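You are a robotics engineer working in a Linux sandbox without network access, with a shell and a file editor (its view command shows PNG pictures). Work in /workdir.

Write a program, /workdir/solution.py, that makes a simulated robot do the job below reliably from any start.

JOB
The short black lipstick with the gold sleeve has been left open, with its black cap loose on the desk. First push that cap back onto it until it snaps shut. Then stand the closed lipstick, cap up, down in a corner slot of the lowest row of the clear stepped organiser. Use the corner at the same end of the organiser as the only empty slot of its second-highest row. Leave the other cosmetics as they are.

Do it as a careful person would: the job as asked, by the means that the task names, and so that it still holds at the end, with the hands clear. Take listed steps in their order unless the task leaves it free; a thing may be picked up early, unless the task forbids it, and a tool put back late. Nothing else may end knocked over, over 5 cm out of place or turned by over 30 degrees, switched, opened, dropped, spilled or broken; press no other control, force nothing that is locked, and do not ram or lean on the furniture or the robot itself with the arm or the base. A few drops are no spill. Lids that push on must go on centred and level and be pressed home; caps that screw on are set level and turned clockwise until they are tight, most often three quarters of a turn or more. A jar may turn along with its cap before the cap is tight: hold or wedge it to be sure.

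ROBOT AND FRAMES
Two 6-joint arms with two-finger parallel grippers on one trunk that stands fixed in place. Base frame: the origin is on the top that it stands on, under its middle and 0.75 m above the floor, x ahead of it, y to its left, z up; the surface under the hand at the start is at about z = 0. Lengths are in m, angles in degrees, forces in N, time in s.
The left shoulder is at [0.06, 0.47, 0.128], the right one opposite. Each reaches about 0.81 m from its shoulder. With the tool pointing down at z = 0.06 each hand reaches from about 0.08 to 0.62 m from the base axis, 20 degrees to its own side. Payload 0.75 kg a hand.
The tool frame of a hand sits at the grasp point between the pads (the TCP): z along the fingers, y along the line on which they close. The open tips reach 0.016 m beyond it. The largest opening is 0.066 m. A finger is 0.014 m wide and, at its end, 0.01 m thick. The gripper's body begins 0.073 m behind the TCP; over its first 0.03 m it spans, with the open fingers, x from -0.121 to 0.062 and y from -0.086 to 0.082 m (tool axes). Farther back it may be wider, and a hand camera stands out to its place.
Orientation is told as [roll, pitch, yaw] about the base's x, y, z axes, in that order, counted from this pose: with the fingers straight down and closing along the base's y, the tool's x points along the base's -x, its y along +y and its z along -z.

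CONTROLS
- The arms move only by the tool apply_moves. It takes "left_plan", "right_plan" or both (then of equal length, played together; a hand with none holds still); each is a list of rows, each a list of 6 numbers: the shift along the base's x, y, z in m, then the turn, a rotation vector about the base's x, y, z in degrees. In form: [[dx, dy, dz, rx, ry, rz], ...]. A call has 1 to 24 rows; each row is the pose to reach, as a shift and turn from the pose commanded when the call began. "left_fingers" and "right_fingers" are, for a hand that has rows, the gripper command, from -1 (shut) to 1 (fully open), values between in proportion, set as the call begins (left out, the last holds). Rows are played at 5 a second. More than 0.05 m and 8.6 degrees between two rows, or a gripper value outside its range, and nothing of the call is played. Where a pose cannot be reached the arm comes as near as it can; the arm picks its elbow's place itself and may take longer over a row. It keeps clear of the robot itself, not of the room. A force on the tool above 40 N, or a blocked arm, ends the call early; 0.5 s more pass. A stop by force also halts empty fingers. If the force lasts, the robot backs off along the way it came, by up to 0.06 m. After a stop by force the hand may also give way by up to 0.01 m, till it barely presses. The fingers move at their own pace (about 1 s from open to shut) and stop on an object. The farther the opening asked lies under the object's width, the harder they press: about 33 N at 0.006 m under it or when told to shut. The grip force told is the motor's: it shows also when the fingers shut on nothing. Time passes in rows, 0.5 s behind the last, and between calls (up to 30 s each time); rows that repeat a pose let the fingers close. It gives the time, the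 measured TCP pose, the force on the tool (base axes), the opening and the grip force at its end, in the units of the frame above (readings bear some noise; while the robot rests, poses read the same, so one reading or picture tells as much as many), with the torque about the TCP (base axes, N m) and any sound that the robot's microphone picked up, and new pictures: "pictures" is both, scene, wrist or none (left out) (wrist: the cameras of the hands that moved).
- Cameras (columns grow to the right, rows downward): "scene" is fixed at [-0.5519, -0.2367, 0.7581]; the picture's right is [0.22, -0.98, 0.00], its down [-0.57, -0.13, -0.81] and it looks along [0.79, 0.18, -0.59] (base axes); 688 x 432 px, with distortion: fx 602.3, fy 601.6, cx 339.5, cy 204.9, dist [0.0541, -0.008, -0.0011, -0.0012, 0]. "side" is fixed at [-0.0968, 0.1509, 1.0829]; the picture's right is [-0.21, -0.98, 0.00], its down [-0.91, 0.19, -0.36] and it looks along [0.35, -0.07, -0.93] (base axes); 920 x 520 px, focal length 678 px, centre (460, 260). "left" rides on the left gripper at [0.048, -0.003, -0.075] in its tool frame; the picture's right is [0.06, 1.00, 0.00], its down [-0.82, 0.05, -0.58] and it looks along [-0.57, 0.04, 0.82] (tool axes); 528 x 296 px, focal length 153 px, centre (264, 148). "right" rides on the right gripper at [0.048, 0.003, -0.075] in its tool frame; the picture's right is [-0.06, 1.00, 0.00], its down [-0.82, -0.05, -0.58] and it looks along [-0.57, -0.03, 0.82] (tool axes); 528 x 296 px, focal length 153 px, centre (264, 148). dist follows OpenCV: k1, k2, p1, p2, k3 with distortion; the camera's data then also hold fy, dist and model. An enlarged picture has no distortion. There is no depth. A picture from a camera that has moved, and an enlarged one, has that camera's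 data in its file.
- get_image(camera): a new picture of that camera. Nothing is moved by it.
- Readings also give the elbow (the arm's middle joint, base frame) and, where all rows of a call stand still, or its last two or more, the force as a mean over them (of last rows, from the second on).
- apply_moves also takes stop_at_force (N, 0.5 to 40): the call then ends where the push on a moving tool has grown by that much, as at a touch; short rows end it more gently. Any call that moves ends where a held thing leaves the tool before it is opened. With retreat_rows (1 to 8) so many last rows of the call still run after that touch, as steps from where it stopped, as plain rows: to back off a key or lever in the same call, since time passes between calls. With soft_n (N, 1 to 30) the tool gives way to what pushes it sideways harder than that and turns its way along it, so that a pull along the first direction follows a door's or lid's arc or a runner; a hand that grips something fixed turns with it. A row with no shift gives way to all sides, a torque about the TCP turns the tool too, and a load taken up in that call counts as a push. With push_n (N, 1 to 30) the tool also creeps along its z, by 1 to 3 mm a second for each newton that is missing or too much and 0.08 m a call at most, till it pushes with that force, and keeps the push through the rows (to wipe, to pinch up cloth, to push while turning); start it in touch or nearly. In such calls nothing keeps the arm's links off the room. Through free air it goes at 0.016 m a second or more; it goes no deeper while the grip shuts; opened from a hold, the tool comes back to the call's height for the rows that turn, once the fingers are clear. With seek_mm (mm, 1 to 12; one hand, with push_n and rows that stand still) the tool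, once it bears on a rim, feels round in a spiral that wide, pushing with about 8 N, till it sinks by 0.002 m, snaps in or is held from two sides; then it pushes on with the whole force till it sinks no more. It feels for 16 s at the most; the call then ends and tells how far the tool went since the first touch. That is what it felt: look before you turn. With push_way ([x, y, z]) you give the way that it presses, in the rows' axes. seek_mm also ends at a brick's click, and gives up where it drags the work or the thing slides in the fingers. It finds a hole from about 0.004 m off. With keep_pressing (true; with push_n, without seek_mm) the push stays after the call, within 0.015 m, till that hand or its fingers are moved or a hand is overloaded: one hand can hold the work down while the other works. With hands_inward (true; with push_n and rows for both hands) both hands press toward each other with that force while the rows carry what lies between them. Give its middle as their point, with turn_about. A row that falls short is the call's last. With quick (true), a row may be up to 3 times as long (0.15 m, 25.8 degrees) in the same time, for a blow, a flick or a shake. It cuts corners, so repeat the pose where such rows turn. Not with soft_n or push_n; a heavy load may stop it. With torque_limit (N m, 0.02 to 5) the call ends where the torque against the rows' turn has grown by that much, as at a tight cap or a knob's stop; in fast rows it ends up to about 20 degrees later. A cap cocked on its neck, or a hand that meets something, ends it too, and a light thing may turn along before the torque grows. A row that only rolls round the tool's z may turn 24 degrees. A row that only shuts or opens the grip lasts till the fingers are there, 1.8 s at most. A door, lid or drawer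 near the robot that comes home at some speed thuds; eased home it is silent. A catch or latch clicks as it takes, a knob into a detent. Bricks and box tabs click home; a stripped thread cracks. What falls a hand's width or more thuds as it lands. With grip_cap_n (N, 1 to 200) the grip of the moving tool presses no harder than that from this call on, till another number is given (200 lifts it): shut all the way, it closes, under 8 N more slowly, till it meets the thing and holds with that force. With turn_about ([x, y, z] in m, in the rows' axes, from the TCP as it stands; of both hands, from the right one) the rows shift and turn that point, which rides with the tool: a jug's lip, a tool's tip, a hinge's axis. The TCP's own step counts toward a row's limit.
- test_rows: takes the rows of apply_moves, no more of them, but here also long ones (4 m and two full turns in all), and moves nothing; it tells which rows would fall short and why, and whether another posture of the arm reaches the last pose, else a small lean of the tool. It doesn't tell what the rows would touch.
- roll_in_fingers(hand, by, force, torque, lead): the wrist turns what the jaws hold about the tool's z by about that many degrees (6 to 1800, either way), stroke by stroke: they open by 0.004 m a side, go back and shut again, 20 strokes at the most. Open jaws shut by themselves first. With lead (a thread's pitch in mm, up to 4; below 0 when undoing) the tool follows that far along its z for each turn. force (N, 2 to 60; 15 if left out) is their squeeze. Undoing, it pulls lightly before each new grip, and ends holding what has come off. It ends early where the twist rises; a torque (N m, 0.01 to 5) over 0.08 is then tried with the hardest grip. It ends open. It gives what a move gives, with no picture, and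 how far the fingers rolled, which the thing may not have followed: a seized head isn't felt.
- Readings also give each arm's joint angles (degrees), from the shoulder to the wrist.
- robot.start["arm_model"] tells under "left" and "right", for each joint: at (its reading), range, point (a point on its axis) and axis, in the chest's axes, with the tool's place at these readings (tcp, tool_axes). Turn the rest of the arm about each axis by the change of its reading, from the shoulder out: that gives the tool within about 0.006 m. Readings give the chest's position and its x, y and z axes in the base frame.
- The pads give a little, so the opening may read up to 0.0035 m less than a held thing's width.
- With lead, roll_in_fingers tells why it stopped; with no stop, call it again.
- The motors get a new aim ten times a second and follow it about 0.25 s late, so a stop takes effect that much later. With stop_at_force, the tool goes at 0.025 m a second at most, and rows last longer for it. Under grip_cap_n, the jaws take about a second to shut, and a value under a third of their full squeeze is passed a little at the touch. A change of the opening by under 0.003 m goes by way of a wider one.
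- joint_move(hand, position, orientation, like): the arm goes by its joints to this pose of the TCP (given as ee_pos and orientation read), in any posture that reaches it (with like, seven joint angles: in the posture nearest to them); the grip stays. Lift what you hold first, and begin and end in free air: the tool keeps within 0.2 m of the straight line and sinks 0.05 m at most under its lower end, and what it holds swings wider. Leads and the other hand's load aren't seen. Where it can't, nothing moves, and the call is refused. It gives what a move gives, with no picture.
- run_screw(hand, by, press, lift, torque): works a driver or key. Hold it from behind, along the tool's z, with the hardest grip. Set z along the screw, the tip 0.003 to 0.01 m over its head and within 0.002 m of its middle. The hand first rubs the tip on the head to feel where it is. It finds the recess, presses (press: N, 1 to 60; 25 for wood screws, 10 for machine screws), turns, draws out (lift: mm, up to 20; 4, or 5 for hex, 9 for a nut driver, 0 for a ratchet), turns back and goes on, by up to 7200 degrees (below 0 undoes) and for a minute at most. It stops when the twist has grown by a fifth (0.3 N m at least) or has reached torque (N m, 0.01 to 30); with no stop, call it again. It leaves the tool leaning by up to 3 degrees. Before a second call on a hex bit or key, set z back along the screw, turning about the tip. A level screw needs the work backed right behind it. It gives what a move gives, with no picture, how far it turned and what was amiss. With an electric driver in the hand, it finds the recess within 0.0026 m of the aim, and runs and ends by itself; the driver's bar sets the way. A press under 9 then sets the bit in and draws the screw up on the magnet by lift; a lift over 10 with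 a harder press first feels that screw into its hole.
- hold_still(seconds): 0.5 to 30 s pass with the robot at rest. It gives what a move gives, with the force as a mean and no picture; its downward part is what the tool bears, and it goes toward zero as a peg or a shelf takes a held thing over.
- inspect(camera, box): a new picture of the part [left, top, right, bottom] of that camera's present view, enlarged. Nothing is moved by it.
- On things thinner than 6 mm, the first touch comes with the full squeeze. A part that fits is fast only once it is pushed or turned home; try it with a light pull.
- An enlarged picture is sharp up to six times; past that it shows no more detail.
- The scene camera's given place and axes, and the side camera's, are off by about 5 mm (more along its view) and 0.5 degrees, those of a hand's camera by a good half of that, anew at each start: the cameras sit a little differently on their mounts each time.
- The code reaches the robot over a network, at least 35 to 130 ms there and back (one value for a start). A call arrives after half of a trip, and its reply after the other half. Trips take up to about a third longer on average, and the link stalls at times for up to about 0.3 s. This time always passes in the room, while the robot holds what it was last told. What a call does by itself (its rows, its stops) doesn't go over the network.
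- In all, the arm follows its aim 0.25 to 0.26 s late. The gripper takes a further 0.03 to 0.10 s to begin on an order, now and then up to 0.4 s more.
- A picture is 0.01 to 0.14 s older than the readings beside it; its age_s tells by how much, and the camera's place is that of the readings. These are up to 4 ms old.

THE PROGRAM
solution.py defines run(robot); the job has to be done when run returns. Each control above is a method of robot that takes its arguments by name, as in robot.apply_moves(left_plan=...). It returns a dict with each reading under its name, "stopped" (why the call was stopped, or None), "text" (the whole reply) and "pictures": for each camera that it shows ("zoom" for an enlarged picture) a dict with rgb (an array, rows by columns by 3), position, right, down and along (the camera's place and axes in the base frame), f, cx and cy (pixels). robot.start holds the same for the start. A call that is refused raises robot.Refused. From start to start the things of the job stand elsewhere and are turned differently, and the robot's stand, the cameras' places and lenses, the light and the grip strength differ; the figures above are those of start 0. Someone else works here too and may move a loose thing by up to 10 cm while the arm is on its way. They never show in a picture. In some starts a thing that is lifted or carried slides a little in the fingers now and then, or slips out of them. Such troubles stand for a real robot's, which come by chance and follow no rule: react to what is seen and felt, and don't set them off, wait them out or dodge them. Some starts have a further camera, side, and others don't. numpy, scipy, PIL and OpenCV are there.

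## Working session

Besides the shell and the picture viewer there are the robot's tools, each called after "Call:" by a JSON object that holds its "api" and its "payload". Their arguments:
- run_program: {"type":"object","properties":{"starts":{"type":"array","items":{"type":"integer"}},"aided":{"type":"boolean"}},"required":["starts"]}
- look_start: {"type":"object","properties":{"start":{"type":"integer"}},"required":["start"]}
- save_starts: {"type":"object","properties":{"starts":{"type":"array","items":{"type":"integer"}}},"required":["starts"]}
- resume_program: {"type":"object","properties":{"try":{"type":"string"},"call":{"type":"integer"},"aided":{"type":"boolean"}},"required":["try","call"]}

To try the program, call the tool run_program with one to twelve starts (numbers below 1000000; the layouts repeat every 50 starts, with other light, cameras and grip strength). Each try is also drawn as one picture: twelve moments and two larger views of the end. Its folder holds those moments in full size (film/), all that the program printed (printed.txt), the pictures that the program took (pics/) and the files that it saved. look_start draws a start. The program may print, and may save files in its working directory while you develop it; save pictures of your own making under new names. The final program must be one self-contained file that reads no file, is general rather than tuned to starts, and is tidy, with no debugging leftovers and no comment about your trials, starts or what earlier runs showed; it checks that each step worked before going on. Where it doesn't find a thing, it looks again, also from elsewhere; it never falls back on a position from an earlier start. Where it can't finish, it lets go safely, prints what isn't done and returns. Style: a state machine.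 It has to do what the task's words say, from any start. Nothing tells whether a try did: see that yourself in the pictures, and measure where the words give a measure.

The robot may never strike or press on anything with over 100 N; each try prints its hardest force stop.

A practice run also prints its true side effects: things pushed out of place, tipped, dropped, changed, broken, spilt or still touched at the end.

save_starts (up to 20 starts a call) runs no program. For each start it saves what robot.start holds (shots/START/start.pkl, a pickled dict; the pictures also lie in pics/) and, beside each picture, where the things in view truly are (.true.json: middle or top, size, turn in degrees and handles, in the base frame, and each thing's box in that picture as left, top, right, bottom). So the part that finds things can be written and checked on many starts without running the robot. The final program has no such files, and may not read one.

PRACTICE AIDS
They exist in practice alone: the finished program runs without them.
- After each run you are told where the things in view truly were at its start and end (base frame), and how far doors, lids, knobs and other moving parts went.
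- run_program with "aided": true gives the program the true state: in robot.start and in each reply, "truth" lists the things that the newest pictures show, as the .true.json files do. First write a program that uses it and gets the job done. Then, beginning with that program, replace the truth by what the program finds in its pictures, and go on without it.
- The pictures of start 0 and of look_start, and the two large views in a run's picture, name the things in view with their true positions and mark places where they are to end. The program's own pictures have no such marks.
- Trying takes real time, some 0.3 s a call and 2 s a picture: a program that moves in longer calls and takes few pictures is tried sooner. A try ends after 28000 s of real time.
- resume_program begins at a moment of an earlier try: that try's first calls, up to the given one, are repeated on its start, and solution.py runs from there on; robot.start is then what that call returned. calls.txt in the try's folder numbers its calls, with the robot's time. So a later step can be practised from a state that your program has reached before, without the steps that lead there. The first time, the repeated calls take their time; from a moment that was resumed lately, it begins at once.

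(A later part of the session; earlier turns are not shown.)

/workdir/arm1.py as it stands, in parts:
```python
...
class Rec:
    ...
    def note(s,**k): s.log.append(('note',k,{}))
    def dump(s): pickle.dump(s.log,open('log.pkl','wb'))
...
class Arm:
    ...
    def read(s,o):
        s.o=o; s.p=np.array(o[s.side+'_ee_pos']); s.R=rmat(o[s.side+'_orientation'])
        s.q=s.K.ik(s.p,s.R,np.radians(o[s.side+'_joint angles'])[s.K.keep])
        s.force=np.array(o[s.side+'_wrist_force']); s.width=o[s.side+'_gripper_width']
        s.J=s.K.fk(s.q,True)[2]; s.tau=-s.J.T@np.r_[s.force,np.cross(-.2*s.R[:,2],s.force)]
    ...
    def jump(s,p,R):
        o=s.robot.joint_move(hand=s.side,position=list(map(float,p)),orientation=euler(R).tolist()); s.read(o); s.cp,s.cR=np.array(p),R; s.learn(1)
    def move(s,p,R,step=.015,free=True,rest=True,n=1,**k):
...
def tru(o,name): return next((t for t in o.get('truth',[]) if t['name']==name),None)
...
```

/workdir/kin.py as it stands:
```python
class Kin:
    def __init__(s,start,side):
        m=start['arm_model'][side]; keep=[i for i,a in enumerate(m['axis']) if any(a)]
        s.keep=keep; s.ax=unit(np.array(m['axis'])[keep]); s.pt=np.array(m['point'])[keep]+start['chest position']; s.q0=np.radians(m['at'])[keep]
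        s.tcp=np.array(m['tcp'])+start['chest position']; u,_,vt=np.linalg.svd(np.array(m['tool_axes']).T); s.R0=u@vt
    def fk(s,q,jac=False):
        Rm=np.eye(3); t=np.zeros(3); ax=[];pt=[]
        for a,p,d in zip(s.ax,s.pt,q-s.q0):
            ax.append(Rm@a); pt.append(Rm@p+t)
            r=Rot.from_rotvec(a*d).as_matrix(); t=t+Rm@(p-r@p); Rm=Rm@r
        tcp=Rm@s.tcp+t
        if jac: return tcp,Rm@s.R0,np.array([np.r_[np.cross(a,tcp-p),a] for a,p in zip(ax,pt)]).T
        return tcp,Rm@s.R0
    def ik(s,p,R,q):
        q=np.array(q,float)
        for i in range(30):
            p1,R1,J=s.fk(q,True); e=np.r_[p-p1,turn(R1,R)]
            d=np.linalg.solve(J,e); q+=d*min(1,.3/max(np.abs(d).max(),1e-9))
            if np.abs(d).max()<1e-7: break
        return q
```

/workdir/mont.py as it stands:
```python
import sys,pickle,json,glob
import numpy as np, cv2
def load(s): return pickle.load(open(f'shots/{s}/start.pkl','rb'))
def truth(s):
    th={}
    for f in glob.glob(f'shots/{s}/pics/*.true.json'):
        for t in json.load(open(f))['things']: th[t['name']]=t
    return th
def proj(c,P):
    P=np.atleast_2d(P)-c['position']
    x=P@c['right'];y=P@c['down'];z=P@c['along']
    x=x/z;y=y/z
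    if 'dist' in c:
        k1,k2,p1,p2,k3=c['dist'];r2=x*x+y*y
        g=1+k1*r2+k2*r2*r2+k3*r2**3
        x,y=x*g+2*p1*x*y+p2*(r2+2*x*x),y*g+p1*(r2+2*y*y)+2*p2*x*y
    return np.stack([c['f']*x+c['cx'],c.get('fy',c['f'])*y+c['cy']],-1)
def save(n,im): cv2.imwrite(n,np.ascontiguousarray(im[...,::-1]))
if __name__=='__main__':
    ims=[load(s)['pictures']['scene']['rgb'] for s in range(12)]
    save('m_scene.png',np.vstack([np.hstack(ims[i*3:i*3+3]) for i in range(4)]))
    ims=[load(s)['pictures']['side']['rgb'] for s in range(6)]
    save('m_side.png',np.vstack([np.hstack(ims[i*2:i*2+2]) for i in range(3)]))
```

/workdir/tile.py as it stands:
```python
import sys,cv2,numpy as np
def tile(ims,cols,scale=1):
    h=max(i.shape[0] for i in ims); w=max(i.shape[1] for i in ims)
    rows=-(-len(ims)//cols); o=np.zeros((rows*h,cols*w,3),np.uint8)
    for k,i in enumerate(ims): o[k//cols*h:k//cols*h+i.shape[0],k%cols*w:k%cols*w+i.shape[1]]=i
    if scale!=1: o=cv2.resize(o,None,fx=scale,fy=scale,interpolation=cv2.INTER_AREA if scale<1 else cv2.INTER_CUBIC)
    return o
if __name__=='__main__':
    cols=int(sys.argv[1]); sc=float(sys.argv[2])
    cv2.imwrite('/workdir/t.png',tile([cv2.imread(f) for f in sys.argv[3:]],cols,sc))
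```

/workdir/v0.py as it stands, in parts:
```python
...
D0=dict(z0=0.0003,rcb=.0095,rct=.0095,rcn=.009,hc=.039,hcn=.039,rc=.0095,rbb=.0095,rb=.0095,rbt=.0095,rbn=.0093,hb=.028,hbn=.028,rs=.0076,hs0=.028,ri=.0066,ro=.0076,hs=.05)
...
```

Call:
{"api": "run_program", "payload": {"starts": [16,0], "aided": true}}

```text
start 16: the program ran to its end; ended at 15 s after 27 calls; force stops 0; side effects: none; picture: runs/014_start16/film.png
truly, at the start (base frame, m): black lipstick middle [0.12, -0.088, 0.014], turned 71.0 degrees; front row sixth slot top [0.35, -0.18, 0.003], turned -89.0 degrees; canister lid middle [0.494, 0.618, 0.108], turned -30.0 degrees; plastic sticker wallet middle [0.353, 0.474, 0.014], turned -72.0 degrees; lamp head middle [0.55, 0.62, 0.153], turned to -0.1 degrees (shut -15.0, open 50.0); purple exercise book middle [0.33, 0.442, 0.01], turned -85.0 degrees; colourful sticker magazine middle [0.351, 0.415, 0.006], turned -87.0 degrees; white charger plug middle [0.573, 0.494, 0.087], turned -131.0 degrees; white charger cord middle [0.498, 0.566, 0.039]; lower puzzle magazine middle [0.343, 0.419, 0.002], turned -87.0 degrees; mint pen cap middle [0.566, 0.321, 0.13], turned -59.0 degrees; yellow lamb figure middle [0.526, 0.424, 0.026], turned -55.0 degrees; powder compact catch middle [0.378, -0.497, 0.01], slid to -0.0 (shut 0.0, open 0.002); cream jar lid middle [0.298, -0.573, 0.05], turned -115.0 degrees; powder compact lid middle [0.4, -0.516, 0.025], turned to 0.1 degrees (shut 0.0, open 100.0); sweet tub lid middle [0.451, -0.58, 0.109], turned -128.0 degrees
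truly, at the end (base frame, m): black lipstick middle [0.1, -0.155, 0.014], turned 73.0 degrees; front row sixth slot top [0.35, -0.18, 0.003], turned -89.0 degrees; black lipstick cap middle [0.13, -0.05, 0.021], turned -90.0 degrees; black lipstick sleeve middle [0.1, -0.155, 0.039], turned to -0.0 degrees (shut 0.0, open 300.0); black lipstick bullet middle [0.099, -0.155, 0.038], slid to -0.0 (shut 0.0, open 0.014); red and white lipstick cap middle [0.233, -0.067, 0.01], turned 174.0 degrees; red and white lipstick middle [0.237, -0.031, 0.01], turned 174.0 degrees; lilac lip gloss middle [0.266, -0.055, 0.008], turned -6.0 degrees; lilac lip gloss wand middle [0.268, -0.033, 0.009], turned -6.0 degrees; canister lid middle [0.494, 0.618, 0.108], turned -30.0 degrees; plastic sticker wallet middle [0.353, 0.474, 0.014], turned -72.0 degrees; frosted pink lip gloss middle [0.279, -0.142, 0.009], turned -171.0 degrees; lamp head middle [0.55, 0.62, 0.153], turned to -0.1 degrees (shut -15.0, open 50.0); purple exercise book middle [0.33, 0.442, 0.01], turned -85.0 degrees; coral lip gloss wand middle [0.299, -0.044, 0.007], turned 4.0 degrees; colourful sticker magazine middle [0.351, 0.415, 0.006], turned -87.0 degrees
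truly, parts that move: lamp head turns from -15 (shut) to 50 (open) degrees: -0.1 at the start, -0.1 to -0.1 on the way, -0.1 at the end; powder compact catch slides from 0 (shut) to 2 (open) mm: -0 at the start, -0 to -0 on the way, -0 at the end; powder compact lid turns from 0 (shut) to 100 (open) degrees: 0.1 at the start, 0.1 to 0.1 on the way, 0.1 at the end; black lipstick sleeve turns from 0 (shut) to 300 (open) degrees: -0 at the start, -0 to -0 on the way, -0 at the end; black lipstick bullet slides from 0 (shut) to 14 (open) mm: -0 at the start, -0 to -0 on the way, -0 at the end

start 0: the program ran to its end; ended at 18 s after 27 calls; force stops 0; side effects: none; picture: runs/014_start0/film.png
truly, at the start (base frame, m): black lipstick middle [0.154, -0.091, 0.014], turned 95.0 degrees; front row sixth slot top [0.35, -0.18, 0.003], turned -89.0 degrees; sweet tub lid middle [0.451, -0.58, 0.109], turned -128.0 degrees; black sunglasses middle [0.548, -0.431, 0.094], turned -98.0 degrees; canister lid middle [0.494, 0.618, 0.108], turned -30.0 degrees; plastic sticker wallet middle [0.353, 0.474, 0.014], turned -72.0 degrees; powder compact lid middle [0.4, -0.516, 0.025], turned to 0.1 degrees (shut 0.0, open 100.0); powder compact catch middle [0.378, -0.497, 0.01], slid to -0.0 (shut 0.0, open 0.002); small wire sunglasses middle [0.528, -0.381, 0.065], turned -90.0 degrees; purple exercise book middle [0.33, 0.442, 0.01], turned -85.0 degrees; colourful sticker magazine middle [0.351, 0.415, 0.006], turned -87.0 degrees; lamp head middle [0.55, 0.62, 0.153], turned to -0.1 degrees (shut -15.0, open 50.0); green mouse mat middle [0.412, -0.414, 0.001], turned -93.0 degrees; pink piglet powder compact middle [0.4, -0.516, 0.008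], turned -132.0 degrees; white charger cord middle [0.498, 0.566, 0.039]; lower puzzle magazine middle [0.343, 0.419, 0.002], turned -87.0 degrees
truly, at the end (base frame, m): black lipstick middle [0.154, -0.091, 0.014], turned 95.0 degrees; front row sixth slot top [0.35, -0.18, 0.003], turned -89.0 degrees; black lipstick cap middle [0.13, -0.05, 0.021], turned -90.0 degrees; black lipstick sleeve middle [0.154, -0.091, 0.039], turned to -0.0 degrees (shut 0.0, open 300.0); black lipstick bullet middle [0.154, -0.091, 0.038], slid to -0.0 (shut 0.0, open 0.014); red and white lipstick cap middle [0.233, -0.067, 0.01], turned 174.0 degrees; red and white lipstick middle [0.237, -0.031, 0.01], turned 174.0 degrees; lilac lip gloss middle [0.266, -0.055, 0.008], turned -6.0 degrees; lilac lip gloss wand middle [0.268, -0.033, 0.009], turned -6.0 degrees; canister lid middle [0.494, 0.618, 0.108], turned -30.0 degrees; plastic sticker wallet middle [0.353, 0.474, 0.014], turned -72.0 degrees; frosted pink lip gloss middle [0.279, -0.142, 0.009], turned -171.0 degrees; purple exercise book middle [0.33, 0.442, 0.01], turned -85.0 degrees; colourful sticker magazine middle [0.351, 0.415, 0.006], turned -87.0 degrees; rose lip gloss middle [0.293, -0.125, 0.007], turned -169.0 degrees; lamp head middle [0.55, 0.62, 0.153], turned to -0.1 degrees (shut -15.0, open 50.0)
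truly, parts that move: powder compact lid turns from 0 (shut) to 100 (open) degrees: 0.1 at the start, 0.1 to 0.1 on the way, 0.1 at the end; powder compact catch slides from 0 (shut) to 2 (open) mm: -0 at the start, -0 to -0 on the way, -0 at the end; lamp head turns from -15 (shut) to 50 (open) degrees: -0.1 at the start, -0.1 to -0.1 on the way, -0.1 at the end; black lipstick sleeve turns from 0 (shut) to 300 (open) degrees: -0 at the start, -0 to -0 on the way, -0 at the end; black lipstick bullet slides from 0 (shut) to 14 (open) mm: -0 at the start, -0 to -0 on the way, -0 at the end
```

```bash
cd /workdir; python - <<'EOF'
import pickle,numpy as np,cv2
from tile import tile
ims=[]
for s in (0,16):
  L=pickle.load(open(f'runs/014_start{s}/log.pkl','rb'))
  for kind in ('cap','lip'):
    for i,(n,k,o) in enumerate(L):
        if n=='note' and k['kind']==kind: ims.append((255*(L[i-1][2]['pictures']['zoom']['rgb'][:,164:364,::-1]/255)**.7).astype(np.uint8))
cv2.imwrite('t.png',tile(ims[:18],6,1.5))
EOF
```

```text
(no output)
```

View /workdir/t.png

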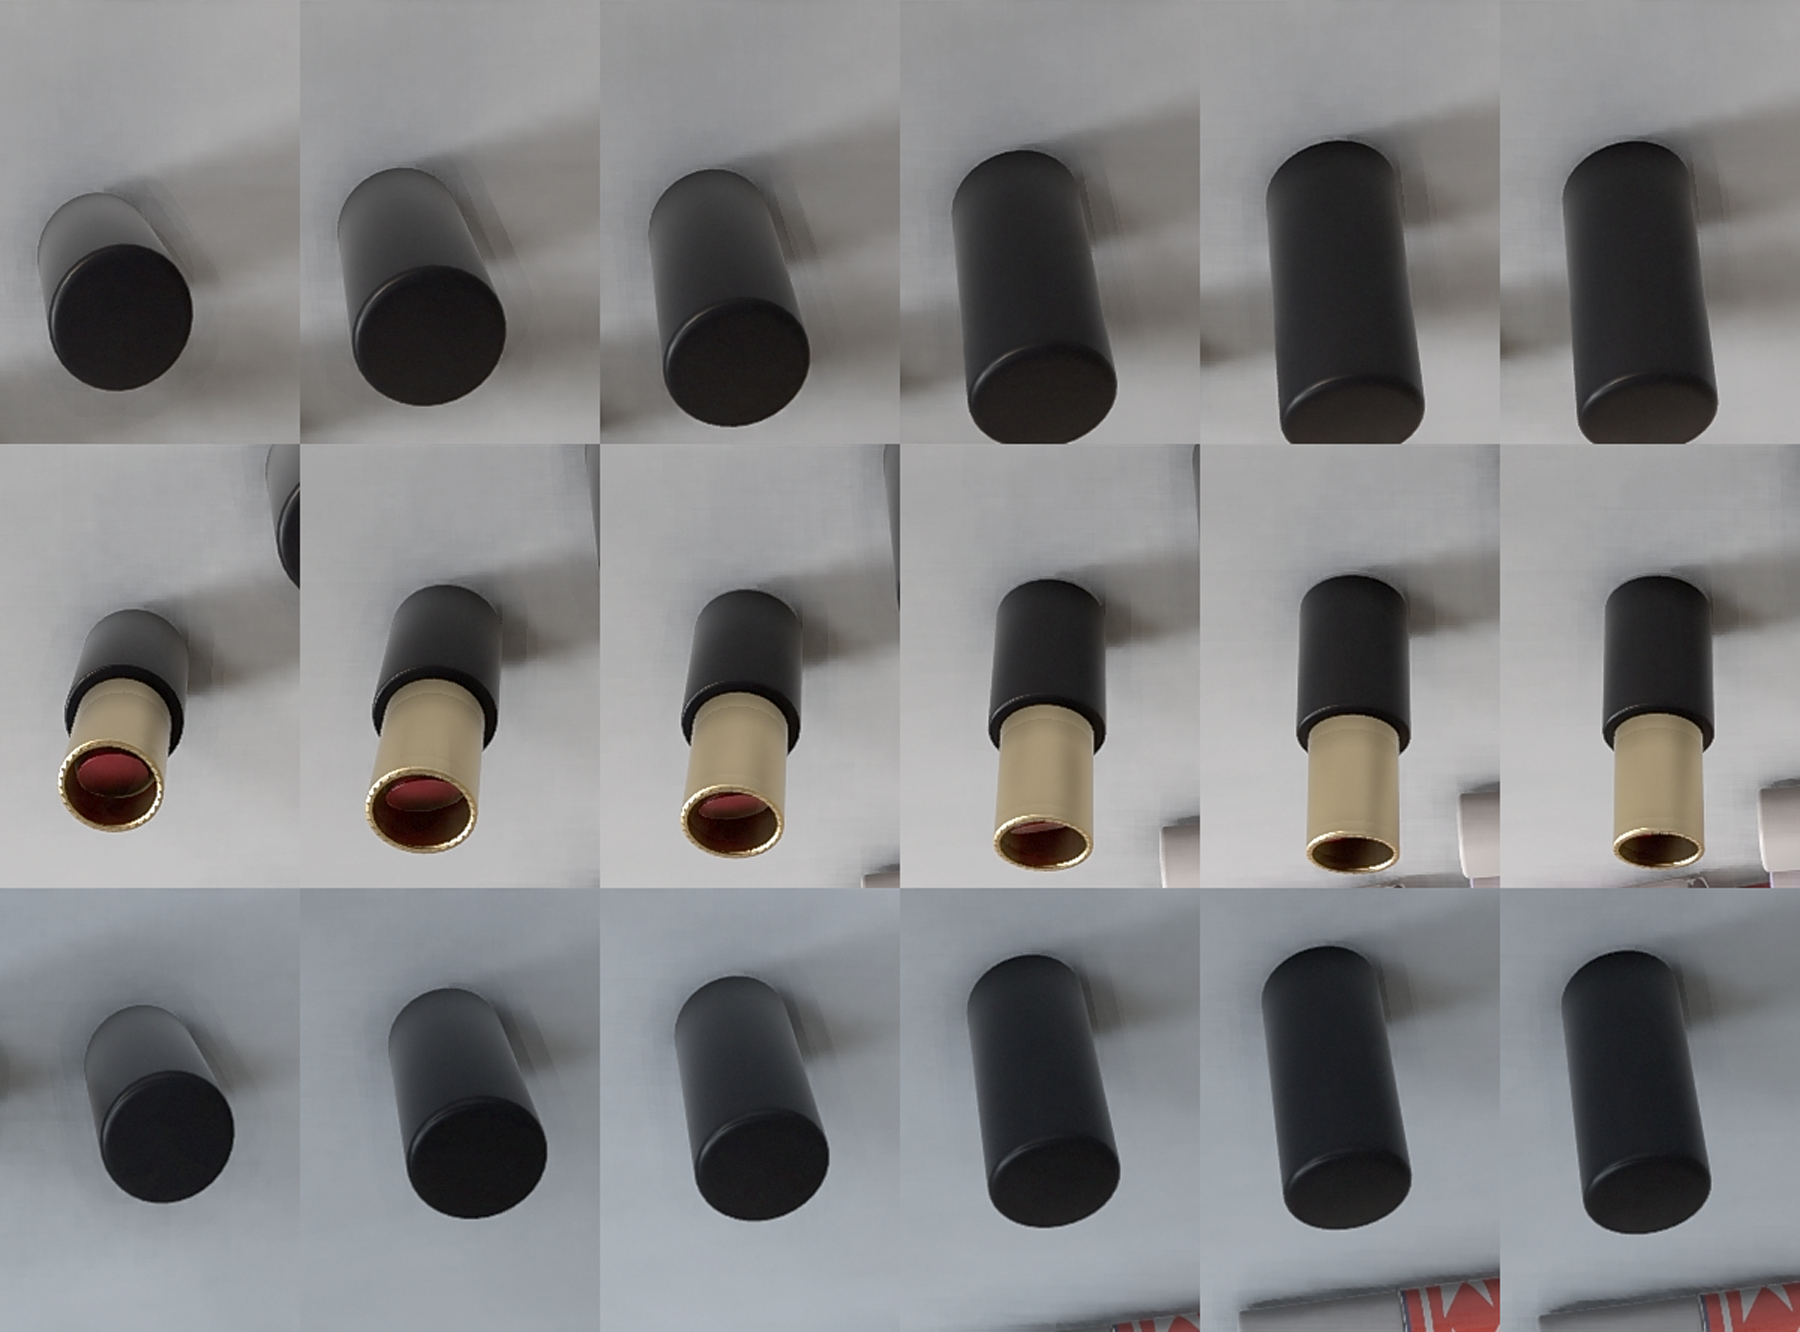

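```bash
cd /workdir; cat > v1.py <<'EOF'
import numpy as np, cv2
from collections import namedtuple
from scipy.spatial.transform import Rotation as Rot
from scipy.ndimage import gaussian_filter1d
UP=np.array([0.,0.,1.])
def unit(v): return v/np.maximum(np.linalg.norm(v,axis=-1,keepdims=True),1e-12)
def dot(a,b): return (a*b).sum(-1)
class View:
    def __init__(s,pic):
        s.rgb=np.asarray(pic['rgb'],np.float32)
        s.eye=np.array(pic['position'],float)
        u,_,vt=np.linalg.svd(np.array([pic['right'],pic['down'],pic['along']],float)); s.axes=u@vt
        s.f=np.array([pic['f'],pic.get('fy') or pic['f']],float); s.c=np.array([pic['cx'],pic['cy']])-0.5
        s.dist=pic.get('dist')
        s.grey=s.rgb.mean(2); s.gold=s.rgb[...,0]-s.rgb[...,2]
    def project(s,P):
        q=(np.asarray(P)-s.eye)@s.axes.T
        xy=q[...,:2]/np.maximum(q[...,2:],1e-3)
        return xy*s.f+s.c
    def ray(s,uv):
        xy=(np.asarray(uv,float)-s.c)/s.f
        return unit(np.concatenate([xy,np.ones(xy.shape[:-1]+(1,))],-1)@s.axes)
    def on_plane(s,uv,z):
        r=s.ray(uv); return s.eye+r*((z-s.eye[2])/r[...,2:])
def hidden(P,eye,foot,axis,r,h0,h1):
    a=P-foot; d=eye-P
    ah,dh=a@axis,d@axis
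    ap,dp=a-np.outer(ah,axis),d-np.outer(dh,axis)
    A=(dp*dp).sum(1)+1e-15;B=(ap*dp).sum(1);C=(ap*ap).sum(1)-r*r
    disc=B*B-A*C; s=np.sqrt(np.maximum(disc,0))
    t0,t1=(-B-s)/A,(-B+s)/A
    dh=np.where(np.abs(dh)<1e-9,1e-9,dh)
    u0,u1=np.minimum((h0-ah)/dh,(h1-ah)/dh),np.maximum((h0-ah)/dh,(h1-ah)/dh)
    return (disc>0)&(np.maximum(np.maximum(t0,u0),0.004)<np.minimum(np.minimum(t1,u1),1))
# part, radius, height from, height to, fillet, grey weight, gold weight
CAP=[['near',9.5,0,0,0,1,0],['side',9.5,2,39,0,1,0],['far',8.5,40,40,1,1,0]]
LIP=[['near',9.0,.5,.5,.5,1,0],['side',9.5,2,27,0,1,0],['far',9.0,27.5,27.5,.5,1,0],
     ['near',7.7,28,28,0,-1,0],['side',7.6,33,49,0,0,-1],['far',7.2,49.6,49.6,.4,0,-1],['far',6.6,50,50,0,1,0],['near',6.6,50,50,0,1,0]]
def outline(shape,foot,axis,eye):
    e=eye-foot; flat=e-(e@axis)*axis; d=np.linalg.norm(flat); u=flat/d; w=np.cross(axis,u)
    rows=[]
    for k,(part,r,z0,z1,fillet,grey,gold) in enumerate(shape):
        edge=np.arccos(min(r/1000/d,1))
        phi={'near':np.linspace(-edge,edge,30)*.95,'far':np.linspace(edge,2*np.pi-edge,40),'side':np.repeat([edge,-edge],16)}[part]
        z=np.resize(np.linspace(z0,z1,16),len(phi))
        rows+=[(k,a,r/1000,h/1000,fillet/1000,part=='side',grey,gold) for a,h in zip(phi,z)]
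    k,phi,r,z,fillet,side,grey,gold=np.array(rows,float).T
    out=np.outer(np.cos(phi),u)+np.outer(np.sin(phi),w)
    P=foot+out*r[:,None]+np.outer(z,axis)
    T=np.where(side[:,None]>0,axis,np.cross(axis,out))
    N=unit(np.cross(T,P-eye)); N*=np.sign(dot(N,out))[:,None]
    return dict(k=k.astype(int),P=P+N*fillet[:,None],T=T,N=N,out=out,z=z,r=r,phi=phi,mix=np.c_[grey,gold])
def edges(v,o,reach):
    P=o['P']; p=v.project(P); t=unit(v.project(P+1e-4*o['T'])-p); n=t[:,::-1]*[1,-1]
    scale=dot(v.project(P+1e-4*o['N'])-p,n)/1e-4; n*=np.sign(scale)[:,None]; scale=np.abs(scale)
    s=np.arange(-reach-3,reach+3.01,.5)
    g=(p[:,None,None]+s[:,None,None]*n[:,None,None]+np.array([-1.5,0,1.5])[:,None]*t[:,None,None]).reshape(len(P),-1,2).astype(np.float32)
    prof=sum(o['mix'][:,[c]]*cv2.remap(im,g[...,0],g[...,1],cv2.INTER_LINEAR,borderMode=cv2.BORDER_REPLICATE).reshape(len(P),-1,3).mean(2) for c,im in enumerate((v.grey,v.gold)))
    d=gaussian_filter1d(prof,1.4,axis=1,order=1)*2
    sc=np.where(np.abs(s)>reach,-1e9,d*np.exp(-.5*(s/reach)**2))
    i=sc.argmax(1); a=np.arange(len(P)); y0,y1,y2=d[a,i-1],d[a,i],d[a,i+1]
    ok=(p>3).all(1)&(p<np.array(v.grey.shape[::-1])-4).all(1)&(y1>=y0)&(y1>=y2)&(y1>2.5)
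    off=s[i]+.5*np.clip(.5*(y0-y2)/np.minimum(y0-2*y1+y2,-1e-6),-1,1)
    return off,scale,np.minimum(y1/12,1)*ok,p,n
def fit(v,shape,foot,axis,tilt_sigma=10.,reaches=(10,6,3,2,2),hide=None):
    ax0=axis
    for reach in reaches:
        o=outline(shape,foot,axis,v.eye); off,scale,w,p,n=edges(v,o,reach)
        if shape is LIP: w=w*~((o['r']>.008)&hidden(o['P'],v.eye,foot,axis,.008,.028,.05))
        if hide: w=w*~hide(o)
        B=np.linalg.svd(axis[None])[2][1:]
        J=np.c_[o['N'],np.cross(o['P']-foot,o['N'])@B.T]*scale[:,None]
        prior=np.diag([1e2,1e2,1e2]+[1/np.radians(tilt_sigma)**2]*2); pull=np.r_[0,0,0,B@np.cross(axis,ax0)]
        x=np.zeros(5)
        for it in range(6):
            W=w/(1+((off-J@x)/(reach*.2))**2)
            H=J.T@(J*W[:,None])+prior; x=np.linalg.solve(H,J.T@(W*off)+prior@pull)
        foot=foot+x[:3]; axis=Rot.from_rotvec(x[3:]@B).apply(axis)
    return foot,axis,dict(o=o,J=J,r=off-J@x,W=W,w=w,scale=scale,p=p,q=p+off[:,None]*n,cov=np.linalg.inv(H))
def draw(v,info,k=3):
    p=info['p']; lo=np.maximum(p.min(0)-12,0).astype(int); hi=(p.max(0)+12).astype(int)
    im=cv2.resize((255*(v.rgb[lo[1]:hi[1],lo[0]:hi[0],::-1]/255)**.7).astype(np.uint8),None,fx=k,fy=k,interpolation=cv2.INTER_CUBIC)
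    for a in (p-lo+.5)*k: cv2.circle(im,(int(a[0]),int(a[1])),1,(0,255,0),-1)
    for a in (info['q'][info['w']>0]-lo+.5)*k: cv2.circle(im,(int(a[0]),int(a[1])),1,(0,0,255),-1)
    return im
EOF
cat > c2.py <<'EOF'
exec(open('v1.py').read()); D0={}; exec(open('kin.py').read()); exec(open('arm1.py').read())
from tile import tile
np.set_printoptions(precision=2,suppress=True,linewidth=200)
DD=dict(hc=.041,hs=.05)
def seed2(v,shape,guess):
    best=None
    for dx in np.arange(-.012,.0121,.004):
        for dy in np.arange(-.012,.0121,.004):
            f,a,i=fit(v,shape,guess+[dx,dy,0],UP,tilt_sigma=1,reaches=(14,8,4)); sc=i['W'].sum()
            if best is None or sc>best[0]: best=(sc,f,a)
    return best[1:]
data={'cap':[],'lip':[]}
for s in (0,16):
  L=pickle.load(open(f'runs/014_start{s}/log.pkl','rb'))
  for i,(n,k,o) in enumerate(L):
    if n=='note' and k['kind'] in data and (s==0 or k['kind']=='cap'):
        v=View(L[i-1][2]['pictures']['zoom']); sh=CAP if k['kind']=='cap' else LIP
        f,a=seed2(v,sh,k['guess']); data[k['kind']].append([v,f,a,(s,k['lean'])])
        if s==0:
            v=View(L[i+(3 if k['kind']=='cap' else 1)][2]['pictures']['zoom']); data[k['kind']].append([v,f,a,(s,k['lean'],'both')])
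pickle.dump(data,open('cal.pkl','wb'))
ims=[]
for kind,sh in (('cap',CAP),('lip',LIP)):
    for d in data[kind]:
        d[1],d[2],i=fit(d[0],sh,d[1],d[2]); 
        el=np.degrees(np.arcsin(unit(d[0].eye-d[1]-.02*UP)[2]))
        print(kind,d[3],'el %.0f'%el,d[1]*1000,np.degrees(d[2][:2]),'W %.0f'%i['W'].sum(),'res mm',np.array([np.average(i['r']/i['scale']*1000,weights=i['W']*(i['o']['k']==k)+1e-9) for k in range(len(sh))]))
        if d[3] in((0,12),(0,36)): ims.append(draw(d[0],i,3))
cv2.imwrite('t.png',tile(ims,4))
EOF
python c2.py
```

```text
cap (0, 0) el 75 [135.44 -57.6    2.78] [-1.2   1.83] W 70 res mm [ 0.   -0.01  0.  ]
cap (0, 0, 'both') el 75 [135.48 -57.59   2.45] [-1.12  1.82] W 72 res mm [ 0.01 -0.02  0.01]
cap (0, 0) el 65 [135.15 -56.56   2.6 ] [-1.68  1.69] W 74 res mm [ 0.01  0.01 -0.  ]
cap (0, 0, 'both') el 65 [135.17 -56.53   2.46] [-1.63  1.65] W 79 res mm [ 0.01  0.01 -0.  ]
cap (0, 12) el 59 [136.7  -55.96   3.74] [-2.25  1.57] W 73 res mm [ 0.01  0.01 -0.  ]
cap (0, 12, 'both') el 59 [136.65 -55.86   3.61] [-2.2   1.53] W 77 res mm [ 0.01  0.01 -0.01]
cap (0, 24) el 47 [137.65 -54.2    5.45] [-3.52  1.2 ] W 61 res mm [ 0.01  0.   -0.  ]
cap (0, 24, 'both') el 47 [137.89 -54.16   5.22] [-3.39  1.21] W 80 res mm [ 0.01  0.   -0.  ]
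cap (0, 36) el 39 [137.63 -53.11   7.01] [-4.57  0.95] W 47 res mm [ 0.01  0.   -0.01]
cap (0, 36, 'both') el 39 [137.94 -52.98   6.66] [-4.37  0.84] W 73 res mm [ 0.01  0.   -0.  ]
cap (0, 44) el 38 [137.71 -52.91   7.47] [-4.76  0.79] W 53 res mm [ 0.01  0.01 -0.01]
cap (0, 44, 'both') el 38 [138.06 -52.92   7.05] [-4.53  0.8 ] W 73 res mm [ 0.01  0.   -0.  ]
cap (16, 0) el 73 [126.67 -49.44  -1.13] [0.4  0.86] W 72 res mm [-0.  0.  0.]
cap (16, 0) el 63 [127.22 -48.93  -1.97] [-0.27  0.79] W 79 res mm [ 0.01  0.   -0.  ]
cap (16, 12) el 58 [127.79 -50.6   -2.92] [-0.69  1.4 ] W 81 res mm [ 0.01  0.01 -0.  ]
cap (16, 24) el 48 [128.96 -52.14  -4.01] [-1.89  2.01] W 79 res mm [ 0.01  0.01 -0.  ]
cap (16, 36) el 42 [130.06 -53.27  -4.47] [-2.54  2.49] W 75 res mm [ 0.01  0.01 -0.  ]
cap (16, 44) el 42 [130.08 -53.31  -4.46] [-2.6   2.47] W 69 res mm [ 0.    0.02 -0.  ]
lip (0, 0) el 63 [160.23 -98.09   2.12] [-1.29  2.16] W 124 res mm [ 0.02  0.05  0.04 -0.04 -0.08  0.02 -0.04  0.01]
lip (0, 0, 'both') el 63 [160.27 -98.04   1.93] [-1.26  2.02] W 126 res mm [ 0.02  0.08  0.05 -0.03 -0.06  0.03 -0.04  0.01]
lip (0, 0) el 54 [160.36 -97.22   2.02] [-1.63  2.18] W 131 res mm [ 0.01  0.09  0.03 -0.03 -0.06  0.01 -0.02  0.01]
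lip (0, 0, 'both') el 54 [160.28 -97.05   2.2 ] [-1.68  2.06] W 112 res mm [ 0.02  0.13  0.03 -0.04 -0.1   0.02 -0.03  0.02]
lip (0, 12) el 49 [161.81 -96.82   3.07] [-2.05  1.93] W 133 res mm [ 0.01  0.11  0.03 -0.02 -0.07  0.01 -0.02  0.01]
lip (0, 12, 'both') el 49 [161.75 -96.71   3.13] [-2.08  1.91] W 110 res mm [ 0.    0.12  0.04 -0.01 -0.08  0.02 -0.06  0.01]
lip (0, 24) el 39 [163.47 -95.36   4.5 ] [-2.59  1.48] W 138 res mm [ 0.    0.23  0.01  0.01 -0.07  0.01 -0.    0.01]
lip (0, 24, 'both') el 39 [163.22 -95.19   4.79] [-2.78  1.57] W 94 res mm [-0.    0.16 -0.   -0.   -0.08 -0.02 -0.04  0.01]
lip (0, 36) el 32 [163.74 -94.35   5.9 ] [-2.92  1.15] W 139 res mm [-0.    0.15 -0.01  0.03 -0.06  0.    0.01  0.  ]
lip (0, 36, 'both') el 32 [163.72 -94.25   5.95] [-3.04  1.05] W 106 res mm [-0.01  0.2  -0.01  0.03 -0.08  0.01 -0.   -0.01]
lip (0, 44) el 32 [164.   -94.19   6.15] [-2.89  0.97] W 137 res mm [-0.01  0.15 -0.    0.03 -0.04  0.02 -0.02 -0.01]
lip (0, 44, 'both') el 32 [163.72 -94.14   6.4 ] [-3.13  1.01] W 121 res mm [-0.01  0.19 -0.04  0.03 -0.08  0.01 -0.02 -0.01]
```

View /workdir/t.png

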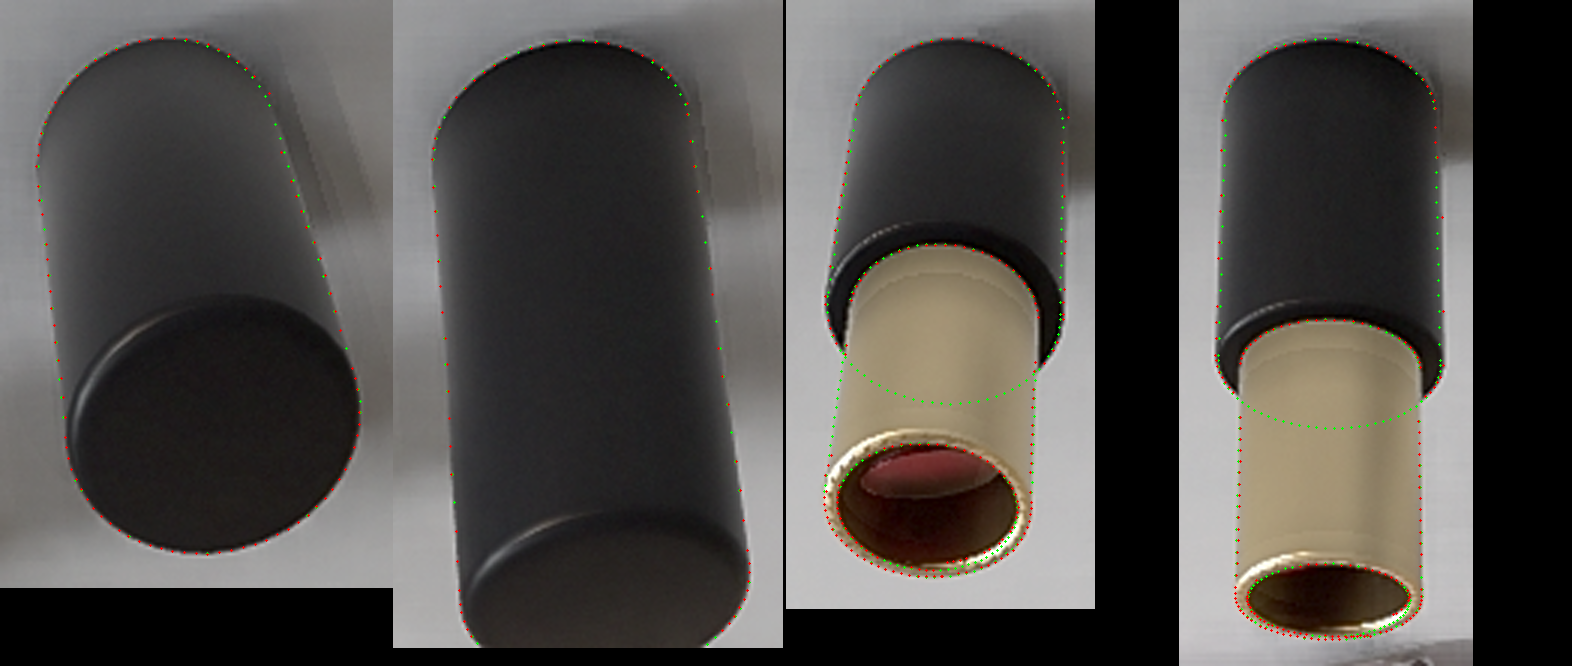

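```bash
cd /workdir; python - <<'EOF'
s=open('v1.py').read()
s=s.replace("""    sc=np.where(np.abs(s)>reach,-1e9,d*np.exp(-.5*(s/reach)**2))
""","""    peak=(d>=np.roll(d,1,1))&(d>=np.roll(d,-1,1))
    sc=np.where(np.abs(s)>reach,-1e9,peak*d*np.exp(-.5*(s/reach)**2))
""")
open('v1.py','w').write(s)
EOF
cat > c3.py <<'EOF'
exec(open('v1.py').read()); import pickle
np.set_printoptions(precision=2,suppress=True,linewidth=200)
data=pickle.load(open('cal.pkl','rb'))
# free dims: (shape, feature, what)
free=[('cap',1,'r'),('cap',2,'r'),('cap',2,'z'),('cap',2,'f'),('lip',0,'r'),('lip',0,'z'),('lip',0,'f'),('lip',1,'r'),('lip',2,'r'),('lip',2,'z'),('lip',3,'r'),('lip',3,'z'),('lip',4,'r'),('lip',5,'r'),('lip',5,'z'),('lip',6,'r'),('lip',6,'z'),('lip',7,'r'),('lip',7,'z')]
SH={'cap':CAP,'lip':LIP}; import copy; SH0=copy.deepcopy(SH)
for it in range(6):
    items=[(k,d) for k in data for d in data[k]]; nd=len(free); N=nd+5*len(items); H=np.zeros((N,N)); g=np.zeros(N); idx={}
    for n,(kind,d) in enumerate(items):
        d[1],d[2],i=fit(d[0],SH[kind],d[1],d[2],reaches=(3,2,2)); o=i['o']; A=np.zeros((len(o['k']),N)); A[:,nd+5*n:nd+5*n+5]=i['J']
        for j,(kk,k,w) in enumerate(free):
            if kk==kind: A[:,j]=(o['k']==k)*i['scale']*1e-3*{'r':dot(o['N'],o['out']),'z':o['N']@d[2],'f':1}[w]
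        H+=A.T@(A*i['W'][:,None])/.3**2; g+=A.T@(i['W']*i['r'])/.3**2; idx[kind,d[3]]=(n,d,np.linalg.svd(d[2][None])[2][1:])
    for (kind,key),(n,d,B) in idx.items():
        if kind=='cap' and len(key)==3:
            m,e,B2=idx['lip',key]; out=[]
            for ax in np.eye(3)[:2]:
                a=np.zeros(N); a[nd+5*n+3:nd+5*n+5]=np.cross(B,d[2])@ax; a[nd+5*m+3:nd+5*m+5]=-np.cross(B2,e[2])@ax; r=(e[2]-d[2])@ax; H+=np.outer(a,a)/.0005**2; g+=a*r/.0005**2; out.append(np.degrees(r))
            a=np.zeros(N); a[nd+5*n:nd+5*n+3]=d[2]; a[nd+5*m:nd+5*m+3]=-d[2]; r=(e[1]-d[1])@unit(d[2]+e[2]); H+=np.outer(a,a)/.00005**2; g+=a*r/.00005**2
            if it in(0,5): print(key,np.array(out),round(r*1000,2))
    col={'r':1,'z':2,'f':4}
    for j,(kk,k,w) in enumerate(free): H[j,j]+=1/.3**2; g[j]+=(SH0[kk][k][col[w]]-SH[kk][k][col[w]])/.3**2
    x=np.linalg.solve(H,g)
    for j,(kk,k,w) in enumerate(free):
        SH[kk][k][col[w]]+=x[j]
        if w=='z': SH[kk][k][3]+=x[j]
for k in SH:
    for f in SH[k]: print(k,f[0],np.array(f[1:]))
print(np.sqrt(np.diag(np.linalg.inv(H)))[:nd])
EOF
python c3.py
```

```text
(0, 0, 'both') [-0.04  0.4 ] -2.35
(0, 12, 'both') [0.07 0.3 ] -2.58
(0, 24, 'both') [0.7  0.28] -3.02
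(0, 36, 'both') [1.52 0.24] -3.26
(0, 44, 'both') [1.46 0.18] -3.15
(0, 0, 'both') [-0.09  0.09] 0.36
(0, 12, 'both') [-0.11  0.03] 0.34
(0, 24, 'both') [0.14 0.03] -0.22
(0, 36, 'both') [0.37 0.01] -0.4
(0, 44, 'both') [0.28 0.01] -0.24
cap near [9.5 0.  0.  0.  1.  0. ]
cap side [ 9.47  2.   39.    0.    1.    0.  ]
cap far [ 8.29 38.81 38.81  1.16  1.    0.  ]
lip near [8.83 2.08 2.08 0.54 1.   0.  ]
lip side [ 9.39  2.   27.    0.    1.    0.  ]
lip far [ 8.88 26.96 26.96  0.5   1.    0.  ]
lip near [ 7.42 27.9  27.9   0.   -1.    0.  ]
lip side [ 7.23 33.   49.    0.    0.   -1.  ]
lip far [ 6.97 48.63 48.63  0.4   0.   -1.  ]
lip far [ 6.35 49.01 49.01  0.    1.    0.  ]
lip near [ 6.46 49.02 49.02  0.    1.    0.  ]
[0.01 0.08 0.08 0.09 0.14 0.16 0.15 0.02 0.02 0.13 0.02 0.12 0.02 0.02 0.1  0.02 0.1  0.02 0.11]
```

```bash
cd /workdir; cat > e10.py <<'EOF'
def run(robot):
    r=Rec(robot); sc=View(robot.start['pictures']['scene'])
    try:
        lip=tru(r.start,'black lipstick') or tru(r.get_image(camera='scene'),'black lipstick'); lip=np.array(lip['centre'])*[1,1,0]
        for name,P in (('cap',np.array([.13,-.05,0])),('lip',lip)):
            u,v=sc.project(P+.025*UP); o=r.inspect(camera='scene',box=[int(u-57),int(v-36),int(u+57),int(v+36)]); r.note(kind=name,guess=P)
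    finally:
        r.dump()
EOF
(cat v1.py; echo 'D0={}'; cat kin.py arm1.py e10.py) > solution.py; python - <<'EOF'
from mont import *
for s in range(40):
    d=load(s); c=d['pictures']['scene']; print(s,np.round(c['position'],2),np.degrees(np.arcsin(c['position'][2]/np.linalg.norm(c['position']-np.array([.13,-.1,0])))).round(),d['left_ee_pos'][1],end=' | ')
import pickle
th={}
for n,k,o in pickle.load(open('runs/013_start9/log.pkl','rb'))[:40]:
    for t in o.get('truth',[]): th.setdefault(t['name'],t)
for n in th:
    if 'black lipstick' in n: print(th[n])
EOF
```

```text
0 [-0.55 -0.24  0.76] 47.0 0.47 | 1 [-0.36 -0.41  0.86] 56.0 0.4703 | 2 [-0.34 -0.45  0.78] 53.0 -0.02 | 3 [0.05 0.26 0.81] 65.0 -0.0091 | 4 [-0.6  -0.25  0.64] 40.0 0.4696 | 5 [-0.57 -0.31  1.08] 56.0 -0.0045 | 6 [-0.66 -0.48  1.04] 50.0 0.4697 | 7 [-0.48 -0.16  0.83] 53.0 0.4706 | 8 [-0.67 -0.2   0.66] 40.0 0.4708 | 9 [-0.54 -0.24  0.81] 50.0 0.4704 | 10 [-0.47 -0.39  0.74] 48.0 0.4707 | 11 [-0.59 -0.37  0.71] 42.0 0.4698 | 12 [-0.49 -0.17  0.8 ] 52.0 0.4702 | 13 [-0.45 -0.45  0.6 ] 42.0 -0.0167 | 14 [0.04 0.87 1.18] 50.0 0.4694 | 15 [-0.82 -0.29  0.72] 36.0 -0.0223 | 16 [-0.46 -0.42  0.74] 48.0 0.47 | 17 [-0.49 -0.44  0.63] 42.0 -0.0066 | 18 [-0.37 -0.38  0.83] 55.0 0.4704 | 19 [-0.34 -0.54  0.54] 40.0 -0.0141 | 20 [-0.46 -0.45  0.65] 43.0 0.4707 | 21 [-0.47 -0.48  0.58] 40.0 -0.0124 | 22 [-0.55 -0.26  1.08] 57.0 -0.0133 | 23 [-0.5  -0.09  0.68] 47.0 -0.0073 | 24 [-0.84 -0.25  0.99] 45.0 0.4699 | 25 [-0.42 -0.52  0.66] 44.0 -0.0043 | 26 [-0.44 -0.39  0.62] 44.0 -0.0203 | 27 [-0.45 -0.06  0.87] 57.0 0.4699 | 28 [-0.41 -0.43  0.87] 54.0 0.4712 | 29 [-0.11 -0.54  0.97] 63.0 0.4709 | 30 [-0.68 -0.11  1.17] 55.0 0.4698 | 31 [-0.41 -0.24  0.77] 54.0 -0.0066 | 32 [-0.45 -0.19  0.75] 52.0 -0.0221 | 33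 [-0.61 -0.18  0.64] 41.0 0.4699 | 34 [-0.6  -0.32  1.15] 56.0 0.4702 | 35 [-0.46 -0.4   0.83] 52.0 0.4695 | 36 [-0.63 -0.12  0.71] 43.0 0.4702 | 37 [-0.63 -0.14  0.72] 43.0 0.4697 | 38 [-0.56 -0.5   1.07] 53.0 -0.0097 | 39 [-0.66 -0.09  0.61] 38.0 0.4695 | {'name': 'black lipstick', 'centre': [0.141, -0.153, 0.014], 'size': [0.019, 0.019, 0.028], 'yaw': 133.0, 'tilt': 0, 'foot_top_z': [0.0, 0.028]}
{'name': 'black lipstick sleeve', 'centre': [0.141, -0.153, 0.039], 'handles': [[0.141, -0.153, 0.039]], 'moves': 'turns', 'axis': [0.0, 0.0, 1.0], 'pivot': [0.141, -0.153, 0.028], 'now': -0.0, 'shut_open': [0.0, 300.0]}
{'name': 'black lipstick bullet', 'centre': [0.141, -0.153, 0.038], 'moves': 'slides', 'axis': [0.0, 0.0, 1.0], 'now': -0.0, 'shut_open': [0.0, 0.014]}
{'name': 'black lipstick cap', 'centre': [0.13, -0.05, 0.021], 'size': [0.019, 0.019, 0.041], 'yaw': -90.0, 'tilt': 0, 'foot_top_z': [0.0, 0.041]}
```

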